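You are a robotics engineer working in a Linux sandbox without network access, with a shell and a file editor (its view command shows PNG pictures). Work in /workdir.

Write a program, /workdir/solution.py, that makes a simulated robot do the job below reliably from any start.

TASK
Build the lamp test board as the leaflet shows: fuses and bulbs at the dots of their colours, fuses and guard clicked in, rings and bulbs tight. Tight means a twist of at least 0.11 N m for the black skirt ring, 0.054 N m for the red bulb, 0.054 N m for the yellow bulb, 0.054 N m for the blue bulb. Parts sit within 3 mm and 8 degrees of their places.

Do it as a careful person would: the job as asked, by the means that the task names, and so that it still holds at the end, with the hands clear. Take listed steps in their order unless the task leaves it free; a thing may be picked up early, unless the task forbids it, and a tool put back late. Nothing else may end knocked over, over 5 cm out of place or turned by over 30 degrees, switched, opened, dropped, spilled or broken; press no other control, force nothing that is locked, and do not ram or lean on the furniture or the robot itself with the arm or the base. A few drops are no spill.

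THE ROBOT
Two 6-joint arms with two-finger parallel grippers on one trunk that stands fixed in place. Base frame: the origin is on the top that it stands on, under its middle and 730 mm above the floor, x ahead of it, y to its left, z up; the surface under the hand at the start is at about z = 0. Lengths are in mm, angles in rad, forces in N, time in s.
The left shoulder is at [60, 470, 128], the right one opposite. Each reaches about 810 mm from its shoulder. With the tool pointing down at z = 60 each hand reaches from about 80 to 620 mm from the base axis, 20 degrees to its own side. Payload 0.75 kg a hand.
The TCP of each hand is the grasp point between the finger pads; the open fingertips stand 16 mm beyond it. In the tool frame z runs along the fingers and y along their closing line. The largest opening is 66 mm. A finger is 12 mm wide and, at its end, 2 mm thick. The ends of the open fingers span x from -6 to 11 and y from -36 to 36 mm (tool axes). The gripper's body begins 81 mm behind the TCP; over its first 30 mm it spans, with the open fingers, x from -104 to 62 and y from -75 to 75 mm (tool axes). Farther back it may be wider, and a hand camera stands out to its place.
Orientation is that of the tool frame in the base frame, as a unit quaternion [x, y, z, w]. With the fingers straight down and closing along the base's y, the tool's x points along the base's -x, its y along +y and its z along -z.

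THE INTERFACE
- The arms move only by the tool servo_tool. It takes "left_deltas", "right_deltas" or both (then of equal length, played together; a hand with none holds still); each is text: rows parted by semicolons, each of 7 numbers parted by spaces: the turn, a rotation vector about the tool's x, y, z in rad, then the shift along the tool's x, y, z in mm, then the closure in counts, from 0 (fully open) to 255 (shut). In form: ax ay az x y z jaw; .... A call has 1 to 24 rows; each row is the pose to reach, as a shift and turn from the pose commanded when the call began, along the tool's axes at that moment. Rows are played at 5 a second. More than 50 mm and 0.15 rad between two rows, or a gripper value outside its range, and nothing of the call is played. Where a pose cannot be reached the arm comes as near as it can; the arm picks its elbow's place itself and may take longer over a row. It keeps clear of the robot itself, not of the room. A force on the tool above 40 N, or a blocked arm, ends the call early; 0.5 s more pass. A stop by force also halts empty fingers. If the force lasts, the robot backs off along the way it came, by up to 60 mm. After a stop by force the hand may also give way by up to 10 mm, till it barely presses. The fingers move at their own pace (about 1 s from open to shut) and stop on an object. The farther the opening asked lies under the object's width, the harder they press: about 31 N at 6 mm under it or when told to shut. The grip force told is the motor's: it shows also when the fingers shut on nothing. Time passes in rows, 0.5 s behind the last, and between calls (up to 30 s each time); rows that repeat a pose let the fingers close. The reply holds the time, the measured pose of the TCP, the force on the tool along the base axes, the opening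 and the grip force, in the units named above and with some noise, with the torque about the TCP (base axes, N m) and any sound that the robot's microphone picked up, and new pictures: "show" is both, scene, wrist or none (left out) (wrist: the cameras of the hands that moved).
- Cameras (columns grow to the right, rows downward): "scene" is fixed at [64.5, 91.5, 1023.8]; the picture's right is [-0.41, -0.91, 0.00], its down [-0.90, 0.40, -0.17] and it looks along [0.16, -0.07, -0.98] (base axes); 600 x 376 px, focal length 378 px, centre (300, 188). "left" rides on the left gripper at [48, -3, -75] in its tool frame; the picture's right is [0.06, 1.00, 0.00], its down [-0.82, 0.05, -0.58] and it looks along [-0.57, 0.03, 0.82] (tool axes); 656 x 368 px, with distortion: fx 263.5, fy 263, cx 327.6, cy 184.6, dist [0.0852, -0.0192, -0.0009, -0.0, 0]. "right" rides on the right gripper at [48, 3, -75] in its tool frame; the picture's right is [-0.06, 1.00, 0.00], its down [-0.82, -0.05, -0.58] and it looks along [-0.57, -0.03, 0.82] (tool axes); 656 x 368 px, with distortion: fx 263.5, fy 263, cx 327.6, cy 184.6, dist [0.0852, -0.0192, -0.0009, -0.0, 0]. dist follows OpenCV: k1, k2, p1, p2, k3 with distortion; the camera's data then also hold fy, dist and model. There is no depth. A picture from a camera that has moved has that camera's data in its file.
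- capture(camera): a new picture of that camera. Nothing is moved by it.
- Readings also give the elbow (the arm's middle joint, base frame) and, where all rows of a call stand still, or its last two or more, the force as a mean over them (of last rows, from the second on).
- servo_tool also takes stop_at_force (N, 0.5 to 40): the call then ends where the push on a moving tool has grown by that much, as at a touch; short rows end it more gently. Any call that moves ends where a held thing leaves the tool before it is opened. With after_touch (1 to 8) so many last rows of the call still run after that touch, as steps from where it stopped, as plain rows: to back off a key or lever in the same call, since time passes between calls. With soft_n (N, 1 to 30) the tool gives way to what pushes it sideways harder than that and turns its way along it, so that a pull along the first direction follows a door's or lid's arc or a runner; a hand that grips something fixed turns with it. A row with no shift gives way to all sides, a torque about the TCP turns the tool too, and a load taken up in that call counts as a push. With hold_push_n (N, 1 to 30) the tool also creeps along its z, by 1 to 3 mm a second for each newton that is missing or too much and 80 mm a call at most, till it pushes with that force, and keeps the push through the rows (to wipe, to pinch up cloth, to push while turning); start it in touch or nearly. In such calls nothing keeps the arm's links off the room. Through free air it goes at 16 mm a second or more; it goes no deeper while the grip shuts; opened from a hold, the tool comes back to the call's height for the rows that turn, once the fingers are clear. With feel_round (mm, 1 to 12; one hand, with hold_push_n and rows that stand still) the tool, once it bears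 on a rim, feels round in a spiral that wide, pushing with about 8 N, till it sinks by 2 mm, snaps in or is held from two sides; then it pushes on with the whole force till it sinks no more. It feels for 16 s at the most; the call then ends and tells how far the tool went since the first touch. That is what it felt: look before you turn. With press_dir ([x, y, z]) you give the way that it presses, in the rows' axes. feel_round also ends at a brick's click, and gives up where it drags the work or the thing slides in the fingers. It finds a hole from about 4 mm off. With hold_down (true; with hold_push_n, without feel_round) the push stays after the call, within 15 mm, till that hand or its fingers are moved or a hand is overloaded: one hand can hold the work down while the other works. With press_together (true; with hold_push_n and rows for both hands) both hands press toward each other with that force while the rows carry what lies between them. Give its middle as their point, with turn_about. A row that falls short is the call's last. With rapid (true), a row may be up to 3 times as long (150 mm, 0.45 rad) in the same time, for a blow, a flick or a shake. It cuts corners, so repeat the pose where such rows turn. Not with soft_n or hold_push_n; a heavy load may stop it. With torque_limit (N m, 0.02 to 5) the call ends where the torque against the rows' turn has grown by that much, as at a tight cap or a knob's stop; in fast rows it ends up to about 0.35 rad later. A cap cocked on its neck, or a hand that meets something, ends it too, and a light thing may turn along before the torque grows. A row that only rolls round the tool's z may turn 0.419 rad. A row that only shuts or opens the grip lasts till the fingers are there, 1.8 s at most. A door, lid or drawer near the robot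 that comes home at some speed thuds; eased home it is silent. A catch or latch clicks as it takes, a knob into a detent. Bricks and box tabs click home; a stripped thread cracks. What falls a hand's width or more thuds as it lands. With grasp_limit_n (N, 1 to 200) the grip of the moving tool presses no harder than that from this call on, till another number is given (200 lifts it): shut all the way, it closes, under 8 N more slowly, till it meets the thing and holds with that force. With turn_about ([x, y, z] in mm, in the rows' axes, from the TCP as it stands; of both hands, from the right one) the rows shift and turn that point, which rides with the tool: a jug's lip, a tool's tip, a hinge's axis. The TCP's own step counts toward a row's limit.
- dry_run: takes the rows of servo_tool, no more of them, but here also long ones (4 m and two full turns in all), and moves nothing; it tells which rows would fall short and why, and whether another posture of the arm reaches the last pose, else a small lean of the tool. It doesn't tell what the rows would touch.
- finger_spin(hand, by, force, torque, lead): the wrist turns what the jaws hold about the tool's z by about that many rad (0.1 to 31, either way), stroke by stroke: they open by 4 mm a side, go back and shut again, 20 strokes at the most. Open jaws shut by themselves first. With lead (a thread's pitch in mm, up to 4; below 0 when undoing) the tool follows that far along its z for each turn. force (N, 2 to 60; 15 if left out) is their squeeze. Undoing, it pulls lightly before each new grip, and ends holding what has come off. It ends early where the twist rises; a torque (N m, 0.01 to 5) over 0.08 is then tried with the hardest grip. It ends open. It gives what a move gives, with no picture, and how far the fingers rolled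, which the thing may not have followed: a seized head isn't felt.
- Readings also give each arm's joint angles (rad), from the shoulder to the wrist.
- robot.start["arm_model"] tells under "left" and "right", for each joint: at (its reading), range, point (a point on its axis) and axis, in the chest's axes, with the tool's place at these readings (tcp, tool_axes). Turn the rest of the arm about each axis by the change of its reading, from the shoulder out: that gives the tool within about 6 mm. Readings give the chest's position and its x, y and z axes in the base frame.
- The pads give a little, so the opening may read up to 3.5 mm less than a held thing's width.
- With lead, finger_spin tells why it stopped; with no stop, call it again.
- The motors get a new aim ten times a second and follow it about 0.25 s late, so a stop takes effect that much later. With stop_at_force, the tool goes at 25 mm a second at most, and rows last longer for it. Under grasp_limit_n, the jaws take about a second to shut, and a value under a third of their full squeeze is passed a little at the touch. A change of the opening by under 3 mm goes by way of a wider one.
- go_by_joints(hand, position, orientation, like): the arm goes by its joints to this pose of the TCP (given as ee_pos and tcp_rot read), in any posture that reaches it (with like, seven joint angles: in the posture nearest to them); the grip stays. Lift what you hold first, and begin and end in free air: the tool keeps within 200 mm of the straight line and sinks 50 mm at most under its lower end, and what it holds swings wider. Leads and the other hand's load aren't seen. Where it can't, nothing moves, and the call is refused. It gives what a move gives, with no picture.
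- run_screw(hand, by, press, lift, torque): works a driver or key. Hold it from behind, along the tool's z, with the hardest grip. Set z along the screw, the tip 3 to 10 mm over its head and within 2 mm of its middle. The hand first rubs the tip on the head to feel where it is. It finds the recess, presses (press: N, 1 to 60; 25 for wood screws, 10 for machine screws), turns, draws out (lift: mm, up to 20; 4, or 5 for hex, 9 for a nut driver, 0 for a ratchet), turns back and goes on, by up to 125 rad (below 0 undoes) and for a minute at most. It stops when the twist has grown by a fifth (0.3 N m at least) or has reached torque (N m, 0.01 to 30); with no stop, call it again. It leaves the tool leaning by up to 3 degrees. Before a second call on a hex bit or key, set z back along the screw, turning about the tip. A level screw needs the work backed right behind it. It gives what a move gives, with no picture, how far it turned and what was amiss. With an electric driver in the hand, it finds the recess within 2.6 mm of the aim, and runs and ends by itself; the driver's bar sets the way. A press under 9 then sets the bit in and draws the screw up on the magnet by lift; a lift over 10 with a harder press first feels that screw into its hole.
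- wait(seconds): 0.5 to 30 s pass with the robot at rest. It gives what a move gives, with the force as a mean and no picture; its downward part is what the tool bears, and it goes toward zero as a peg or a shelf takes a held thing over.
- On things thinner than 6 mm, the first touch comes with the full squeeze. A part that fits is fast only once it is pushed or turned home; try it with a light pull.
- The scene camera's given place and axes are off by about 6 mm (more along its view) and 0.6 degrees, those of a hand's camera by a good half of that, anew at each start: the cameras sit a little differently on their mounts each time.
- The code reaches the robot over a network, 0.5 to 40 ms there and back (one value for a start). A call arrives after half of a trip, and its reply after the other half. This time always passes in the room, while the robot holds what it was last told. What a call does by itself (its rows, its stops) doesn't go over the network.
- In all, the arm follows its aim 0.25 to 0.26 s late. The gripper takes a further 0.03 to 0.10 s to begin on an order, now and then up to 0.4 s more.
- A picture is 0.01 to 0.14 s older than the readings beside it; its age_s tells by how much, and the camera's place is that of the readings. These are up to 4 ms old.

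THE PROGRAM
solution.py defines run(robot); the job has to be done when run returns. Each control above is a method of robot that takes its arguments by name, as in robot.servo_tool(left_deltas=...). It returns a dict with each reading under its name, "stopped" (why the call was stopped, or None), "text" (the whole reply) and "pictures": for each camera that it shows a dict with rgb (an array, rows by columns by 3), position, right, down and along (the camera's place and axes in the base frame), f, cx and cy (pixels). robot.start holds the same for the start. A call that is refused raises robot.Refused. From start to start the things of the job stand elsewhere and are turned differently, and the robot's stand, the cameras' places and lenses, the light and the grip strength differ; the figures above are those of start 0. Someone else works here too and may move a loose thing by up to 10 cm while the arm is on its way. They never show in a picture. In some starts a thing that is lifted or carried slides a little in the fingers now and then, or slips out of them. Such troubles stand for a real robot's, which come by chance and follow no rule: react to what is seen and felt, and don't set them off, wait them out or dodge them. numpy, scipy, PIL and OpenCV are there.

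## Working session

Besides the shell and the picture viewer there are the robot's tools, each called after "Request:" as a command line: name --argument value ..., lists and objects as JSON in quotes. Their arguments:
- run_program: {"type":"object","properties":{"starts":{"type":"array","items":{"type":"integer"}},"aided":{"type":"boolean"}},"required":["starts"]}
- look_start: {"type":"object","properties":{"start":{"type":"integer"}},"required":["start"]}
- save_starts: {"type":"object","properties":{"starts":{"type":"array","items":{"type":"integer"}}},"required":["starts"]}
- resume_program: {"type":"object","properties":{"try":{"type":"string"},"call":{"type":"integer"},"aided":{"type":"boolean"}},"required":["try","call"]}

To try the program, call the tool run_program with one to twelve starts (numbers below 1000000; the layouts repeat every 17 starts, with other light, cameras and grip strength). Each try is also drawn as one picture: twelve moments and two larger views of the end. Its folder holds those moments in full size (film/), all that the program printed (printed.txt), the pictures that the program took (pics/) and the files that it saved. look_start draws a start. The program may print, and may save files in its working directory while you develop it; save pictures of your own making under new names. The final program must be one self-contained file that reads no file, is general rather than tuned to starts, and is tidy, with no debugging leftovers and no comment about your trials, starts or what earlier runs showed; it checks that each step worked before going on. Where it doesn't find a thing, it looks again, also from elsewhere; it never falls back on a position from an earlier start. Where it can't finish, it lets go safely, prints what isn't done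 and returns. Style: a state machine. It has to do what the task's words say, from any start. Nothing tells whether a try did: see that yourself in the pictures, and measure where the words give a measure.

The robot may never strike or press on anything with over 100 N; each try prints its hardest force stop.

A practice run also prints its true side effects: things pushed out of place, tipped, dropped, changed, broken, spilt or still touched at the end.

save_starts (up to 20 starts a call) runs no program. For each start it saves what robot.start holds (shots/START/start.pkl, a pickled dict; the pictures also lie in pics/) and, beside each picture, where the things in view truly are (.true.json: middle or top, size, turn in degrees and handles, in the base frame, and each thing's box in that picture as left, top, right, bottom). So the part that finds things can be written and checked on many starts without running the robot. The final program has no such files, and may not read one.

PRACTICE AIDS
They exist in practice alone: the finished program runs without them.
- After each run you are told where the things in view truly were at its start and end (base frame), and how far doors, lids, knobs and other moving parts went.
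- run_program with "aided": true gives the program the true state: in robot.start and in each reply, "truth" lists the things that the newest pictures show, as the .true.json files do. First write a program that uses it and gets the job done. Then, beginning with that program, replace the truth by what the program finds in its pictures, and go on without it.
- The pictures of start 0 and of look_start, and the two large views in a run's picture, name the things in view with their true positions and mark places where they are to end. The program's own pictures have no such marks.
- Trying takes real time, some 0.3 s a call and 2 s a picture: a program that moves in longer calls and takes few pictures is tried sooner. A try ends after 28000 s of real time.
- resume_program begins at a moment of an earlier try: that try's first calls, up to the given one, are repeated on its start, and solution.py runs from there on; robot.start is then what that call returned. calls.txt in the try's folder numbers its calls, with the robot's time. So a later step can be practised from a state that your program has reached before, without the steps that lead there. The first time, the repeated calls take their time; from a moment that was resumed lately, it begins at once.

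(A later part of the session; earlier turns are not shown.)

Request:
run_program --starts '[137,138,139,140,141,142,143,144,145,146,147]'

```text
start 137: the program ran to its end; ended at 1144 s after 765 calls; force stops 0; side effects: none; picture: runs/040_start137/film.png
truly, at the start (base frame, mm): wooden lamp base middle [312.0, 111.0, 17.0], turned -92.0 degrees; cream holder foot middle [65.0, 220.0, 12.0], turned -9.0 degrees; brass lamp shell middle [110.0, 14.0, 13.0], turned 120.0 degrees; cream holder foot middle [149.0, 148.0, 12.0], turned -139.0 degrees; brass lamp shell middle [346.0, -82.0, 13.0], turned -23.0 degrees; cream holder foot middle [344.0, 338.0, 12.0], turned 54.0 degrees; brass lamp shell middle [465.0, -209.0, 13.0], turned -158.0 degrees; black skirt ring middle [243.0, -95.0, 14.0], turned -177.0 degrees; red bulb middle [442.0, 168.0, 41.0], turned -89.0 degrees; red fuse middle [420.0, -67.0, 14.0], turned -87.0 degrees; black skirt ring middle [327.0, -172.0, 14.0], turned -87.0 degrees; yellow bulb middle [444.0, 108.0, 41.0], turned -89.0 degrees; yellow fuse middle [414.0, 32.0, 14.0], turned -87.0 degrees; black skirt ring middle [440.0, -141.0, 14.0], turned -83.0 degrees; blue bulb middle [463.0, 353.0, 37.0], turned -170.0 degrees; blue fuse middle [417.0, -17.0, 14.0], turned -87.0 degrees
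truly, at the end (base frame, mm): wooden lamp base middle [313.0, 110.0, 17.0], turned -92.0 degrees; cream holder foot middle [336.0, 109.0, 31.0], turned 87.0 degrees; cream holder foot middle [333.0, 14.0, 31.0], turned -94.0 degrees; brass lamp shell middle [336.0, 109.0, 40.0], turned -96.0 degrees; cream holder foot middle [340.0, 203.0, 31.0], turned 86.0 degrees; black skirt ring middle [340.0, 203.0, 43.0], turned -153.0 degrees; red bulb middle [341.0, 203.0, 66.0], turned 88.0 degrees; red fuse middle [273.0, 161.0, 31.0], turned -92.0 degrees; black skirt ring middle [333.0, 14.0, 43.0], turned -75.0 degrees; yellow bulb middle [336.0, 109.0, 66.0], turned 81.0 degrees; yellow fuse middle [271.0, 111.0, 31.0], turned -92.0 degrees; black skirt ring middle [336.0, 109.0, 43.0], turned -27.0 degrees; blue bulb middle [332.0, 14.0, 66.0], turned -42.0 degrees; blue fuse middle [269.0, 62.0, 31.0], turned -92.0 degrees; clear fuse guard middle [271.0, 112.0, 30.0], turned -92.0 degrees; grey back box middle [400.0, -510.0, 13.0], turned -90.0 degrees
The lamp test board is built.

start 138: the program ran to its end; ended at 1180 s after 796 calls; force stops 0; side effects: none; picture: runs/040_start138/film.png
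truly, at the start (base frame, mm): wooden lamp base middle [255.0, -80.0, 17.0], turned -90.0 degrees; cream holder foot middle [293.0, 143.0, 12.0], turned 156.0 degrees; brass lamp shell middle [42.0, -175.0, 13.0], turned 77.0 degrees; cream holder foot middle [175.0, 274.0, 12.0], turned 107.0 degrees; brass lamp shell middle [473.0, -385.0, 13.0], turned -156.0 degrees; cream holder foot middle [352.0, 284.0, 12.0], turned -166.0 degrees; brass lamp shell middle [10.0, -114.0, 13.0], turned -101.0 degrees; black skirt ring middle [237.0, -321.0, 14.0], turned 88.0 degrees; red bulb middle [406.0, 4.0, 41.0], turned -84.0 degrees; red fuse middle [396.0, -252.0, 5.0], turned -92.0 degrees; black skirt ring middle [320.0, -291.0, 14.0], turned 12.0 degrees; yellow bulb middle [413.0, -55.0, 41.0], turned -84.0 degrees; yellow fuse middle [370.0, -125.0, 14.0], turned -90.0 degrees; black skirt ring middle [366.0, -361.0, 14.0], turned 167.0 degrees; blue bulb middle [259.0, 219.0, 37.0], turned -15.0 degrees; blue fuse middle [370.0, -175.0, 14.0], turned -90.0 degrees
truly, at the end (base frame, mm): wooden lamp base middle [255.0, -80.0, 17.0], turned -90.0 degrees; cream holder foot middle [279.0, -175.0, 31.0], turned 89.0 degrees; cream holder foot middle [279.0, -79.0, 31.0], turned -91.0 degrees; cream holder foot middle [279.0, 16.0, 31.0], turned 89.0 degrees; brass lamp shell middle [279.0, 16.0, 40.0], turned -94.0 degrees; black skirt ring middle [279.0, -79.0, 43.0], turned 103.0 degrees; red bulb middle [279.0, 16.0, 66.0], turned 94.0 degrees; red fuse middle [213.0, -30.0, 31.0], turned -90.0 degrees; black skirt ring middle [279.0, 16.0, 43.0], turned 42.0 degrees; yellow bulb middle [279.0, -79.0, 66.0], turned 95.0 degrees; yellow fuse middle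 [213.0, -79.0, 31.0], turned -90.0 degrees; black skirt ring middle [279.0, -175.0, 43.0], turned -165.0 degrees; blue bulb middle [280.0, -175.0, 66.0], turned 115.0 degrees; blue fuse middle [213.0, -130.0, 31.0], turned -90.0 degrees; clear fuse guard middle [213.0, -80.0, 30.0], turned -90.0 degrees; grey dimmer module middle [285.0, -480.0, 14.0], turned -90.0 degrees
The lamp test board is built.

start 139: the program ran to its end; ended at 1136 s after 747 calls; force stops 0; side effects: none; picture: runs/040_start139/film.png
truly, at the start (base frame, mm): wooden lamp base middle [292.0, 89.0, 17.0], turned -93.0 degrees; cream holder foot middle [231.0, 358.0, 12.0], turned 122.0 degrees; brass lamp shell middle [161.0, 16.0, 13.0], turned 13.0 degrees; cream holder foot middle [157.0, 222.0, 12.0], turned 171.0 degrees; brass lamp shell middle [163.0, -73.0, 13.0], turned -178.0 degrees; cream holder foot middle [428.0, 374.0, 12.0], turned -62.0 degrees; brass lamp shell middle [350.0, -197.0, 13.0], turned 49.0 degrees; black skirt ring middle [265.0, -133.0, 14.0], turned 14.0 degrees; red bulb middle [461.0, 194.0, 41.0], turned -80.0 degrees; red fuse middle [424.0, -63.0, 14.0], turned -82.0 degrees; black skirt ring middle [345.0, -131.0, 14.0], turned -89.0 degrees; yellow bulb middle [472.0, 135.0, 41.0], turned -80.0 degrees; yellow fuse middle [410.0, 36.0, 14.0], turned -82.0 degrees; black skirt ring middle [416.0, -140.0, 14.0], turned -83.0 degrees; blue bulb middle [451.0, 253.0, 41.0], turned -80.0 degrees; blue fuse middle [417.0, -13.0, 14.0], turned -82.0 degrees
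truly, at the end (base frame, mm): wooden lamp base middle [293.0, 88.0, 17.0], turned -94.0 degrees; cream holder foot middle [317.0, 86.0, 31.0], turned 85.0 degrees; cream holder foot middle [311.0, -8.0, 31.0], turned -95.0 degrees; cream holder foot middle [324.0, 181.0, 31.0], turned -95.0 degrees; brass lamp shell middle [311.0, -8.0, 40.0], turned 82.0 degrees; black skirt ring middle [317.0, 86.0, 43.0], turned 17.0 degrees; red bulb middle [324.0, 181.0, 66.0], turned 94.0 degrees; red fuse middle [255.0, 140.0, 31.0], turned -94.0 degrees; black skirt ring middle [324.0, 181.0, 43.0], turned -40.0 degrees; yellow bulb middle [317.0, 86.0, 66.0], turned 92.0 degrees; yellow fuse middle [251.0, 90.0, 31.0], turned -94.0 degrees; black skirt ring middle [311.0, -8.0, 43.0], turned -60.0 degrees; blue bulb middle [311.0, -8.0, 66.0], turned 64.0 degrees; blue fuse middle [248.0, 41.0, 31.0], turned -94.0 degrees; clear fuse guard middle [252.0, 91.0, 30.0], turned -94.0 degrees; grey back box middle [400.0, -510.0, 13.0], turned -90.0 degrees
The lamp test board is built.

start 140: the program ran to its end; ended at 1073 s after 704 calls; force stops 0; side effects: none; picture: runs/040_start140/film.png
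truly, at the start (base frame, mm): wooden lamp base middle [305.0, 70.0, 17.0], turned -90.0 degrees; cream holder foot middle [482.0, 329.0, 12.0], turned -69.0 degrees; brass lamp shell middle [134.0, 5.0, 13.0], turned -162.0 degrees; cream holder foot middle [500.0, 115.0, 12.0], turned -88.0 degrees; brass lamp shell middle [188.0, -173.0, 13.0], turned 120.0 degrees; cream holder foot middle [353.0, 267.0, 12.0], turned -76.0 degrees; brass lamp shell middle [189.0, -24.0, 13.0], turned 165.0 degrees; black skirt ring middle [63.0, -92.0, 14.0], turned -94.0 degrees; red bulb middle [436.0, 167.0, 41.0], turned -92.0 degrees; red fuse middle [402.0, -59.0, 14.0], turned -92.0 degrees; black skirt ring middle [330.0, -156.0, 14.0], turned 6.0 degrees; yellow bulb middle [434.0, 107.0, 41.0], turned -92.0 degrees; yellow fuse middle [404.0, 41.0, 14.0], turned -92.0 degrees; black skirt ring middle [413.0, -172.0, 14.0], turned -100.0 degrees; blue bulb middle [438.0, 227.0, 41.0], turned -92.0 degrees; blue fuse middle [403.0, -9.0, 14.0], turned -92.0 degrees
truly, at the end (base frame, mm): wooden lamp base middle [305.0, 70.0, 17.0], turned -90.0 degrees; cream holder foot middle [329.0, 164.0, 31.0], turned -92.0 degrees; cream holder foot middle [328.0, -26.0, 31.0], turned -91.0 degrees; brass lamp shell middle [329.0, -25.0, 40.0], turned 86.0 degrees; cream holder foot middle [329.0, 70.0, 31.0], turned -92.0 degrees; black skirt ring middle [329.0, 164.0, 43.0], turned -35.0 degrees; red bulb middle [329.0, 164.0, 66.0], turned 102.0 degrees; red fuse middle [263.0, 120.0, 32.0], turned -90.0 degrees; black skirt ring middle [329.0, 70.0, 43.0], turned 20.0 degrees; yellow bulb middle [329.0, 70.0, 66.0], turned 68.0 degrees; yellow fuse middle [263.0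, 69.0, 31.0], turned -90.0 degrees; black skirt ring middle [328.0, -26.0, 43.0], turned -80.0 degrees; blue bulb middle [329.0, -25.0, 66.0], turned 55.0 degrees; blue fuse middle [262.0, 19.0, 31.0], turned -90.0 degrees; clear fuse guard middle [263.0, 70.0, 30.0], turned -90.0 degrees; grey back box middle [400.0, -510.0, 13.0], turned -90.0 degrees
The lamp test board is built.

start 141: the program ran to its end; ended at 1147 s after 762 calls; force stops 0; side effects: none; picture: runs/040_start141/film.png
truly, at the start (base frame, mm): wooden lamp base middle [316.0, 17.0, 17.0], turned -90.0 degrees; cream holder foot middle [354.0, 219.0, 12.0], turned -149.0 degrees; brass lamp shell middle [115.0, 3.0, 13.0], turned -39.0 degrees; cream holder foot middle [376.0, 352.0, 12.0], turned -86.0 degrees; brass lamp shell middle [204.0, 37.0, 13.0], turned -1.0 degrees; cream holder foot middle [470.0, 307.0, 12.0], turned 73.0 degrees; brass lamp shell middle [343.0, -259.0, 13.0], turned -153.0 degrees; black skirt ring middle [106.0, -139.0, 14.0], turned -122.0 degrees; red bulb middle [442.0, 136.0, 41.0], turned -100.0 degrees; red fuse middle [425.0, -112.0, 14.0], turned -86.0 degrees; black skirt ring middle [234.0, -215.0, 14.0], turned -119.0 degrees; yellow bulb middle [432.0, 77.0, 41.0], turned -100.0 degrees; yellow fuse middle [418.0, -12.0, 14.0], turned -86.0 degrees; black skirt ring middle [463.0, -185.0, 14.0], turned -129.0 degrees; blue bulb middle [453.0, 195.0, 41.0], turned -100.0 degrees; blue fuse middle [421.0, -62.0, 14.0], turned -86.0 degrees
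truly, at the end (base frame, mm): wooden lamp base middle [316.0, 16.0, 17.0], turned -90.0 degrees; cream holder foot middle [340.0, -78.0, 31.0], turned 89.0 degrees; brass lamp shell middle [340.0, 16.0, 40.0], turned -94.0 degrees; cream holder foot middle [340.0, 112.0, 31.0], turned -91.0 degrees; cream holder foot middle [340.0, 16.0, 31.0], turned 89.0 degrees; black skirt ring middle [340.0, 112.0, 43.0], turned -95.0 degrees; red bulb middle [340.0, 112.0, 66.0], turned 77.0 degrees; red fuse middle [274.0, 66.0, 31.0], turned -90.0 degrees; black skirt ring middle [340.0, -78.0, 43.0], turned -113.0 degrees; yellow bulb middle [340.0, 16.0, 66.0], turned 62.0 degrees; yellow fuse middle [274.0, 17.0, 31.0], turned -90.0 degrees; black skirt ring middle [340.0, 16.0, 43.0], turned -103.0 degrees; blue bulb middle [340.0, -78.0, 66.0], turned 30.0 degrees; blue fuse middle [274.0, -33.0, 31.0], turned -90.0 degrees; clear fuse guard middle [274.0, 16.0, 30.0], turned -90.0 degrees; grey dimmer module middle [335.0, -380.0, 14.0], turned -90.0 degrees
The lamp test board is built.

start 142: the program ran to its end; ended at 1115 s after 737 calls; force stops 0; side effects: none; picture: runs/040_start142/film.png
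truly, at the start (base frame, mm): wooden lamp base middle [208.0, 84.0, 17.0], turned 95.0 degrees; cream holder foot middle [133.0, 345.0, 12.0], turned 97.0 degrees; brass lamp shell middle [54.0, -217.0, 13.0], turned 19.0 degrees; cream holder foot middle [340.0, 382.0, 12.0], turned 165.0 degrees; brass lamp shell middle [109.0, -286.0, 13.0], turned -21.0 degrees; cream holder foot middle [394.0, 299.0, 12.0], turned -82.0 degrees; brass lamp shell middle [420.0, -299.0, 13.0], turned 151.0 degrees; black skirt ring middle [168.0, -121.0, 14.0], turned -47.0 degrees; red bulb middle [334.0, 166.0, 41.0], turned -88.0 degrees; red fuse middle [278.0, -233.0, 5.0], turned 26.0 degrees; black skirt ring middle [190.0, -210.0, 14.0], turned -97.0 degrees; yellow bulb middle [336.0, 106.0, 41.0], turned -88.0 degrees; yellow fuse middle [357.0, -2.0, 5.0], turned -103.0 degrees; black skirt ring middle [342.0, -251.0, 14.0], turned -72.0 degrees; blue bulb middle [332.0, 226.0, 41.0], turned -88.0 degrees; blue fuse middle [321.0, -27.0, 14.0], turned -92.0 degrees
truly, at the end (base frame, mm): wooden lamp base middle [210.0, 84.0, 17.0], turned 95.0 degrees; cream holder foot middle [185.0, 82.0, 31.0], turned 94.0 degrees; cream holder foot middle [177.0, 176.0, 31.0], turned 94.0 degrees; cream holder foot middle [194.0, -13.0, 31.0], turned -86.0 degrees; black skirt ring middle [177.0, 176.0, 43.0], turned -33.0 degrees; red bulb middle [194.0, -13.0, 66.0], turned 64.0 degrees; red fuse middle [256.0, 38.0, 31.0], turned 95.0 degrees; black skirt ring middle [185.0, 82.0, 43.0], turned -85.0 degrees; yellow bulb middle [185.0, 82.0, 66.0], turned 65.0 degrees; yellow fuse middle [251.0, 87.0, 31.0], turned -85.0 degrees; black skirt ring middle [194.0, -13.0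, 43.0], turned -31.0 degrees; blue bulb middle [177.0, 176.0, 66.0], turned 63.0 degrees; blue fuse middle [247.0, 137.0, 31.0], turned -85.0 degrees; clear fuse guard middle [251.0, 88.0, 30.0], turned -85.0 degrees; grey dimmer module middle [285.0, -380.0, 14.0], turned -90.0 degrees; grey back box middle [350.0, -560.0, 13.0], turned -90.0 degrees
The lamp test board is built.

start 143: the program ran to its end; ended at 1581 s after 1013 calls; force stops 0; side effects: none; picture: runs/040_start143/film.png
truly, at the start (base frame, mm): wooden lamp base middle [103.0, 227.0, 17.0], turned -70.0 degrees; cream holder foot middle [208.0, -17.0, 12.0], turned 120.0 degrees; brass lamp shell middle [218.0, -240.0, 13.0], turned 133.0 degrees; cream holder foot middle [299.0, 301.0, 12.0], turned -177.0 degrees; brass lamp shell middle [214.0, -125.0, 13.0], turned -39.0 degrees; cream holder foot middle [403.0, 296.0, 12.0], turned 143.0 degrees; brass lamp shell middle [413.0, -318.0, 13.0], turned 158.0 degrees; black skirt ring middle [305.0, -305.0, 14.0], turned -14.0 degrees; red bulb middle [360.0, 87.0, 41.0], turned -71.0 degrees; red fuse middle [278.0, -162.0, 14.0], turned -120.0 degrees; black skirt ring middle [340.0, -232.0, 14.0], turned -102.0 degrees; yellow bulb middle [380.0, 31.0, 41.0], turned -71.0 degrees; yellow fuse middle [340.0, -55.0, 12.0], turned 70.0 degrees; black skirt ring middle [487.0, -281.0, 14.0], turned -2.0 degrees; blue bulb middle [337.0, 208.0, 20.0], turned 12.0 degrees; blue fuse middle [304.0, -118.0, 14.0], turned -120.0 degrees
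truly, at the end (base frame, mm): wooden lamp base middle [205.0, 183.0, 17.0], turned -70.0 degrees; cream holder foot middle [261.0, 103.0, 31.0], turned 109.0 degrees; brass lamp shell middle [195.0, 281.0, 40.0], turned 106.0 degrees; cream holder foot middle [195.0, 281.0, 31.0], turned 110.0 degrees; brass lamp shell middle [228.0, 191.0, 40.0], turned -74.0 degrees; cream holder foot middle [228.0, 191.0, 31.0], turned 109.0 degrees; black skirt ring middle [261.0, 103.0, 43.0], turned 20.0 degrees; red bulb middle [195.0, 281.0, 66.0], turned 154.0 degrees; red fuse middle [149.0, 215.0, 31.0], turned -70.0 degrees; black skirt ring middle [228.0, 191.0, 43.0], turned -68.0 degrees; yellow bulb middle [228.0, 191.0, 66.0], turned 113.0 degrees; yellow fuse middle [166.0, 169.0, 31.0], turned -70.0 degrees; black skirt ring middle [195.0, 281.0, 43.0], turned 61.0 degrees; blue bulb middle [260.0, 103.0, 66.0], turned 101.0 degrees; blue fuse middle [183.0, 122.0, 32.0], turned -70.0 degrees; clear fuse guard middle [166.0, 168.0, 30.0], turned -69.0 degrees
The lamp test board is built.

start 144: the program ran to its end; ended at 1228 s after 827 calls; force stops 0; side effects: none; picture: runs/040_start144/film.png
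truly, at the start (base frame, mm): wooden lamp base middle [257.0, -131.0, 17.0], turned -90.0 degrees; cream holder foot middle [117.0, -56.0, 12.0], turned 5.0 degrees; brass lamp shell middle [363.0, -284.0, 13.0], turned -143.0 degrees; cream holder foot middle [197.0, 184.0, 12.0], turned 166.0 degrees; brass lamp shell middle [80.0, -299.0, 13.0], turned -166.0 degrees; cream holder foot middle [398.0, 146.0, 12.0], turned 128.0 degrees; brass lamp shell middle [147.0, -159.0, 13.0], turned -18.0 degrees; black skirt ring middle [63.0, -174.0, 14.0], turned -41.0 degrees; red bulb middle [302.0, 124.0, 41.0], turned -83.0 degrees; red fuse middle [368.0, -184.0, 14.0], turned -100.0 degrees; black skirt ring middle [282.0, -333.0, 14.0], turned -40.0 degrees; yellow bulb middle [310.0, 65.0, 41.0], turned -83.0 degrees; yellow fuse middle [385.0, -85.0, 14.0], turned -100.0 degrees; black skirt ring middle [359.0, -357.0, 14.0], turned 174.0 degrees; blue bulb middle [294.0, 184.0, 41.0], turned -83.0 degrees; blue fuse middle [376.0, -135.0, 14.0], turned -100.0 degrees
truly, at the end (base frame, mm): wooden lamp base middle [256.0, -131.0, 17.0], turned -90.0 degrees; cream holder foot middle [280.0, -226.0, 31.0], turned -92.0 degrees; cream holder foot middle [281.0, -35.0, 31.0], turned 88.0 degrees; cream holder foot middle [280.0, -130.0, 31.0], turned 89.0 degrees; black skirt ring middle [281.0, -35.0, 43.0], turned -65.0 degrees; red bulb middle [281.0, -35.0, 66.0], turned 92.0 degrees; red fuse middle [214.0, -80.0, 31.0], turned -90.0 degrees; black skirt ring middle [280.0, -130.0, 43.0], turned -12.0 degrees; yellow bulb middle [281.0, -130.0, 66.0], turned 77.0 degrees; yellow fuse middle [214.0, -130.0, 31.0], turned -90.0 degrees; black skirt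 ring middle [280.0, -226.0, 43.0], turned -157.0 degrees; blue bulb middle [280.0, -226.0, 66.0], turned 32.0 degrees; blue fuse middle [214.0, -180.0, 31.0], turned -90.0 degrees; clear fuse guard middle [214.0, -130.0, 30.0], turned -90.0 degrees; grey dimmer module middle [285.0, -480.0, 14.0], turned -90.0 degrees; black pilot module middle [285.0, -420.0, 14.0], turned -90.0 degrees
The lamp test board is built.

start 145: the program ran to its end; ended at 1146 s after 777 calls; force stops 0; side effects: none; picture: runs/040_start145/film.png
truly, at the start (base frame, mm): wooden lamp base middle [305.0, 70.0, 17.0], turned -90.0 degrees; cream holder foot middle [221.0, 380.0, 12.0], turned 25.0 degrees; brass lamp shell middle [175.0, 60.0, 13.0], turned 115.0 degrees; cream holder foot middle [184.0, 168.0, 12.0], turned -158.0 degrees; brass lamp shell middle [157.0, -30.0, 13.0], turned -53.0 degrees; cream holder foot middle [311.0, 344.0, 12.0], turned 86.0 degrees; brass lamp shell middle [124.0, -93.0, 13.0], turned 40.0 degrees; black skirt ring middle [259.0, -175.0, 14.0], turned -65.0 degrees; red bulb middle [479.0, 166.0, 41.0], turned -88.0 degrees; red fuse middle [417.0, -69.0, 14.0], turned -92.0 degrees; black skirt ring middle [335.0, -154.0, 14.0], turned -73.0 degrees; yellow bulb middle [481.0, 106.0, 41.0], turned -88.0 degrees; yellow fuse middle [398.0, 37.0, 5.0], turned 101.0 degrees; black skirt ring middle [401.0, -144.0, 14.0], turned -93.0 degrees; blue bulb middle [378.0, 404.0, 37.0], turned 93.0 degrees; blue fuse middle [418.0, -19.0, 14.0], turned -92.0 degrees
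truly, at the end (base frame, mm): wooden lamp base middle [304.0, 69.0, 17.0], turned -90.0 degrees; cream holder foot middle [329.0, 164.0, 31.0], turned 88.0 degrees; cream holder foot middle [328.0, -26.0, 31.0], turned -92.0 degrees; cream holder foot middle [328.0, 69.0, 31.0], turned 88.0 degrees; black skirt ring middle [328.0, -26.0, 43.0], turned -67.0 degrees; red bulb middle [329.0, 165.0, 66.0], turned 74.0 degrees; red fuse middle [262.0, 118.0, 31.0], turned -90.0 degrees; black skirt ring middle [328.0, 69.0, 43.0], turned -61.0 degrees; yellow bulb middle [328.0, 69.0, 66.0], turned 73.0 degrees; yellow fuse middle [262.0, 69.0, 31.0], turned -90.0 degrees; black skirt ring middle [329.0, 164.0, 43.0], turned -49.0 degrees; blue bulb middle [328.0, -25.0, 66.0], turned -133.0 degrees; blue fuse middle [262.0, 18.0, 31.0], turned -90.0 degrees; clear fuse guard middle [262.0, 69.0, 30.0], turned 90.0 degrees; grey back box middle [400.0, -510.0, 13.0], turned -90.0 degrees; grey dimmer module middle [335.0, -330.0, 14.0], turned -90.0 degrees
The lamp test board is built.

start 146: the program ran to its end; ended at 1160 s after 754 calls; force stops 0; side effects: none; picture: runs/040_start146/film.png
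truly, at the start (base frame, mm): wooden lamp base middle [289.0, -15.0, 17.0], turned -90.0 degrees; cream holder foot middle [432.0, 267.0, 12.0], turned 18.0 degrees; brass lamp shell middle [170.0, -99.0, 13.0], turned -125.0 degrees; cream holder foot middle [315.0, 196.0, 12.0], turned -44.0 degrees; brass lamp shell middle [470.0, -261.0, 13.0], turned 56.0 degrees; cream holder foot middle [252.0, 315.0, 12.0], turned -117.0 degrees; brass lamp shell middle [489.0, 104.0, 13.0], turned 116.0 degrees; black skirt ring middle [88.0, -211.0, 14.0], turned -116.0 degrees; red bulb middle [421.0, 65.0, 41.0], turned -92.0 degrees; red fuse middle [416.0, -201.0, 14.0], turned -92.0 degrees; black skirt ring middle [288.0, -279.0, 14.0], turned -62.0 degrees; yellow bulb middle [419.0, 5.0, 41.0], turned -92.0 degrees; yellow fuse middle [419.0, -102.0, 14.0], turned -92.0 degrees; black skirt ring middle [395.0, -301.0, 14.0], turned 0.0 degrees; blue bulb middle [423.0, 125.0, 41.0], turned -92.0 degrees; blue fuse middle [417.0, -151.0, 14.0], turned -92.0 degrees
truly, at the end (base frame, mm): wooden lamp base middle [290.0, -15.0, 17.0], turned -90.0 degrees; cream holder foot middle [314.0, -15.0, 31.0], turned -92.0 degrees; cream holder foot middle [313.0, -110.0, 31.0], turned -92.0 degrees; brass lamp shell middle [313.0, -110.0, 40.0], turned 86.0 degrees; cream holder foot middle [314.0, 80.0, 31.0], turned -92.0 degrees; brass lamp shell middle [315.0, 80.0, 40.0], turned 87.0 degrees; black skirt ring middle [314.0, 80.0, 43.0], turned 151.0 degrees; red bulb middle [315.0, 80.0, 66.0], turned 84.0 degrees; red fuse middle [248.0, 36.0, 31.0], turned -90.0 degrees; black skirt ring middle [314.0, -15.0, 43.0], turned -49.0 degrees; yellow bulb middle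 [314.0, -15.0, 66.0], turned 84.0 degrees; yellow fuse middle [248.0, -14.0, 31.0], turned -90.0 degrees; black skirt ring middle [313.0, -110.0, 43.0], turned 35.0 degrees; blue bulb middle [313.0, -110.0, 66.0], turned 37.0 degrees; blue fuse middle [247.0, -64.0, 31.0], turned -90.0 degrees; clear fuse guard middle [248.0, -15.0, 30.0], turned -90.0 degrees
The lamp test board is built.

start 147: the program ran to its end; ended at 1299 s after 906 calls; force stops 0; side effects: none; picture: runs/040_start147/film.png
truly, at the start (base frame, mm): wooden lamp base middle [248.0, -1.0, 17.0], turned -89.0 degrees; cream holder foot middle [397.0, 356.0, 12.0], turned 151.0 degrees; brass lamp shell middle [122.0, -49.0, 13.0], turned 68.0 degrees; cream holder foot middle [262.0, 262.0, 12.0], turned 87.0 degrees; brass lamp shell middle [461.0, -261.0, 13.0], turned -43.0 degrees; cream holder foot middle [207.0, 396.0, 12.0], turned 55.0 degrees; brass lamp shell middle [358.0, -266.0, 13.0], turned -115.0 degrees; black skirt ring middle [31.0, -97.0, 14.0], turned -95.0 degrees; red bulb middle [385.0, 171.0, 41.0], turned -104.0 degrees; red fuse middle [362.0, -118.0, 14.0], turned -87.0 degrees; black skirt ring middle [268.0, -232.0, 14.0], turned 114.0 degrees; yellow bulb middle [370.0, 113.0, 41.0], turned -104.0 degrees; yellow fuse middle [420.0, -42.0, 5.0], turned 107.0 degrees; black skirt ring middle [438.0, -193.0, 14.0], turned -88.0 degrees; blue bulb middle [409.0, 270.0, 37.0], turned 93.0 degrees; blue fuse middle [360.0, -68.0, 14.0], turned -87.0 degrees
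truly, at the end (base frame, mm): wooden lamp base middle [241.0, -10.0, 17.0], turned -89.0 degrees; cream holder foot middle [266.0, -9.0, 31.0], turned 90.0 degrees; cream holder foot middle [266.0, -104.0, 31.0], turned 89.0 degrees; brass lamp shell middle [267.0, -104.0, 40.0], turned -93.0 degrees; cream holder foot middle [264.0, 85.0, 31.0], turned 90.0 degrees; brass lamp shell middle [266.0, -9.0, 40.0], turned -93.0 degrees; black skirt ring middle [264.0, 85.0, 43.0], turned -127.0 degrees; red bulb middle [264.0, 85.0, 66.0], turned 69.0 degrees; red fuse middle [199.0, 40.0, 31.0], turned -89.0 degrees; black skirt ring middle [266.0, -104.0, 43.0], turned 129.0 degrees; yellow bulb middle [266.0, -9.0, 66.0], turned 59.0 degrees; yellow fuse middle [199.0, -10.0, 31.0], turned 91.0 degrees; black skirt ring middle [266.0, -9.0, 43.0], turned -74.0 degrees; blue bulb middle [267.0, -104.0, 66.0], turned -126.0 degrees; blue fuse middle [200.0, -60.0, 31.0], turned -89.0 degrees; clear fuse guard middle [199.0, -10.0, 30.0], turned -89.0 degrees
The lamp test board is built.
```

```bash
cd /workdir; cat tmp/hi.py; python3 tmp/hi.py '040*' | cut -c1-260; ls runs/040_start147 | head; head -c 600 runs/040_start147/calls.txt
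```

```text
# hi.py glob: pictures taken from high up after the survey (= searches) in clean runs
import glob,json,sys,re,os
for d in sorted(glob.glob('runs/'+sys.argv[1])):
    calls=[l.split() for l in open(d+'/calls.txt')]
    first=next(int(c[0]) for c in calls if c[3]=='dry_run')
    out=[]
    for f in sorted(glob.glob(d+'/pics/*.json'),key=lambda f:int(os.path.basename(f).split('_')[0])):
        n=int(os.path.basename(f).split('_')[0]); j=json.load(open(f)); j=j.get('camera',j) if isinstance(j.get('camera'),dict) else j
        p=j['position']
        if n>first+2 and p[2]>245: out.append(f"{os.path.basename(f)[:-5]}({p[2]:.0f})")
    print(d[5:],' '.join(out))
040_start137 065_left(275) 071_left(256)
040_start138 065_left(277) 070_left(267) 206_left(285)
040_start139 065_left(275) 071_left(257)
040_start140 065_left(283) 071_left(261)
040_start141 065_left(287) 071_left(263)
040_start142 067_left(271) 072_left(258)
040_start143 100_left(271) 684_right(286) 928_left(270) 930_left(271) 934_left(272) 937_left(317) 939_left(317) 941_left(315) 979_left(271) 981_left(270) 984_left(273) 987_left(317) 989_left(317) 991_left(315)
040_start144 067_left(270) 072_left(261)
040_start145 065_left(276) 071_left(256)
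040_start146 066_left(287) 071_left(260)
040_start147 066_left(279) 071_left(261) 254_left(283)
calls.txt
film
film.png
pics
printed.txt
solution.py
1 0.8 s go_by_joints
2 3.9 s servo_tool
3 4.7 s go_by_joints
4 7.4 s servo_tool
5 8.2 s servo_tool
6 11.2 s servo_tool
7 11.9 s servo_tool
8 14.3 s servo_tool
9 15.1 s servo_tool
10 18.7 s servo_tool
11 19.4 s servo_tool
12 23.1 s servo_tool
13 23.8 s servo_tool
14 26.7 s servo_tool
15 29.4 s servo_tool
16 30.2 s servo_tool
17 33.4 s servo_tool
18 34.2 s servo_tool
19 36.6 s servo_tool
20 37.4 s servo_tool
21 41.0 s servo_tool
22 41.8 s servo_tool
23 45.4 s servo_tool
24 46.2 s servo_tool
25 50.3 s servo_tool
26 51.0 s servo_tool
27 54.2 s servo_tool
28 55.0 s servo_tool
29 58.6 s servo_tool
3
```

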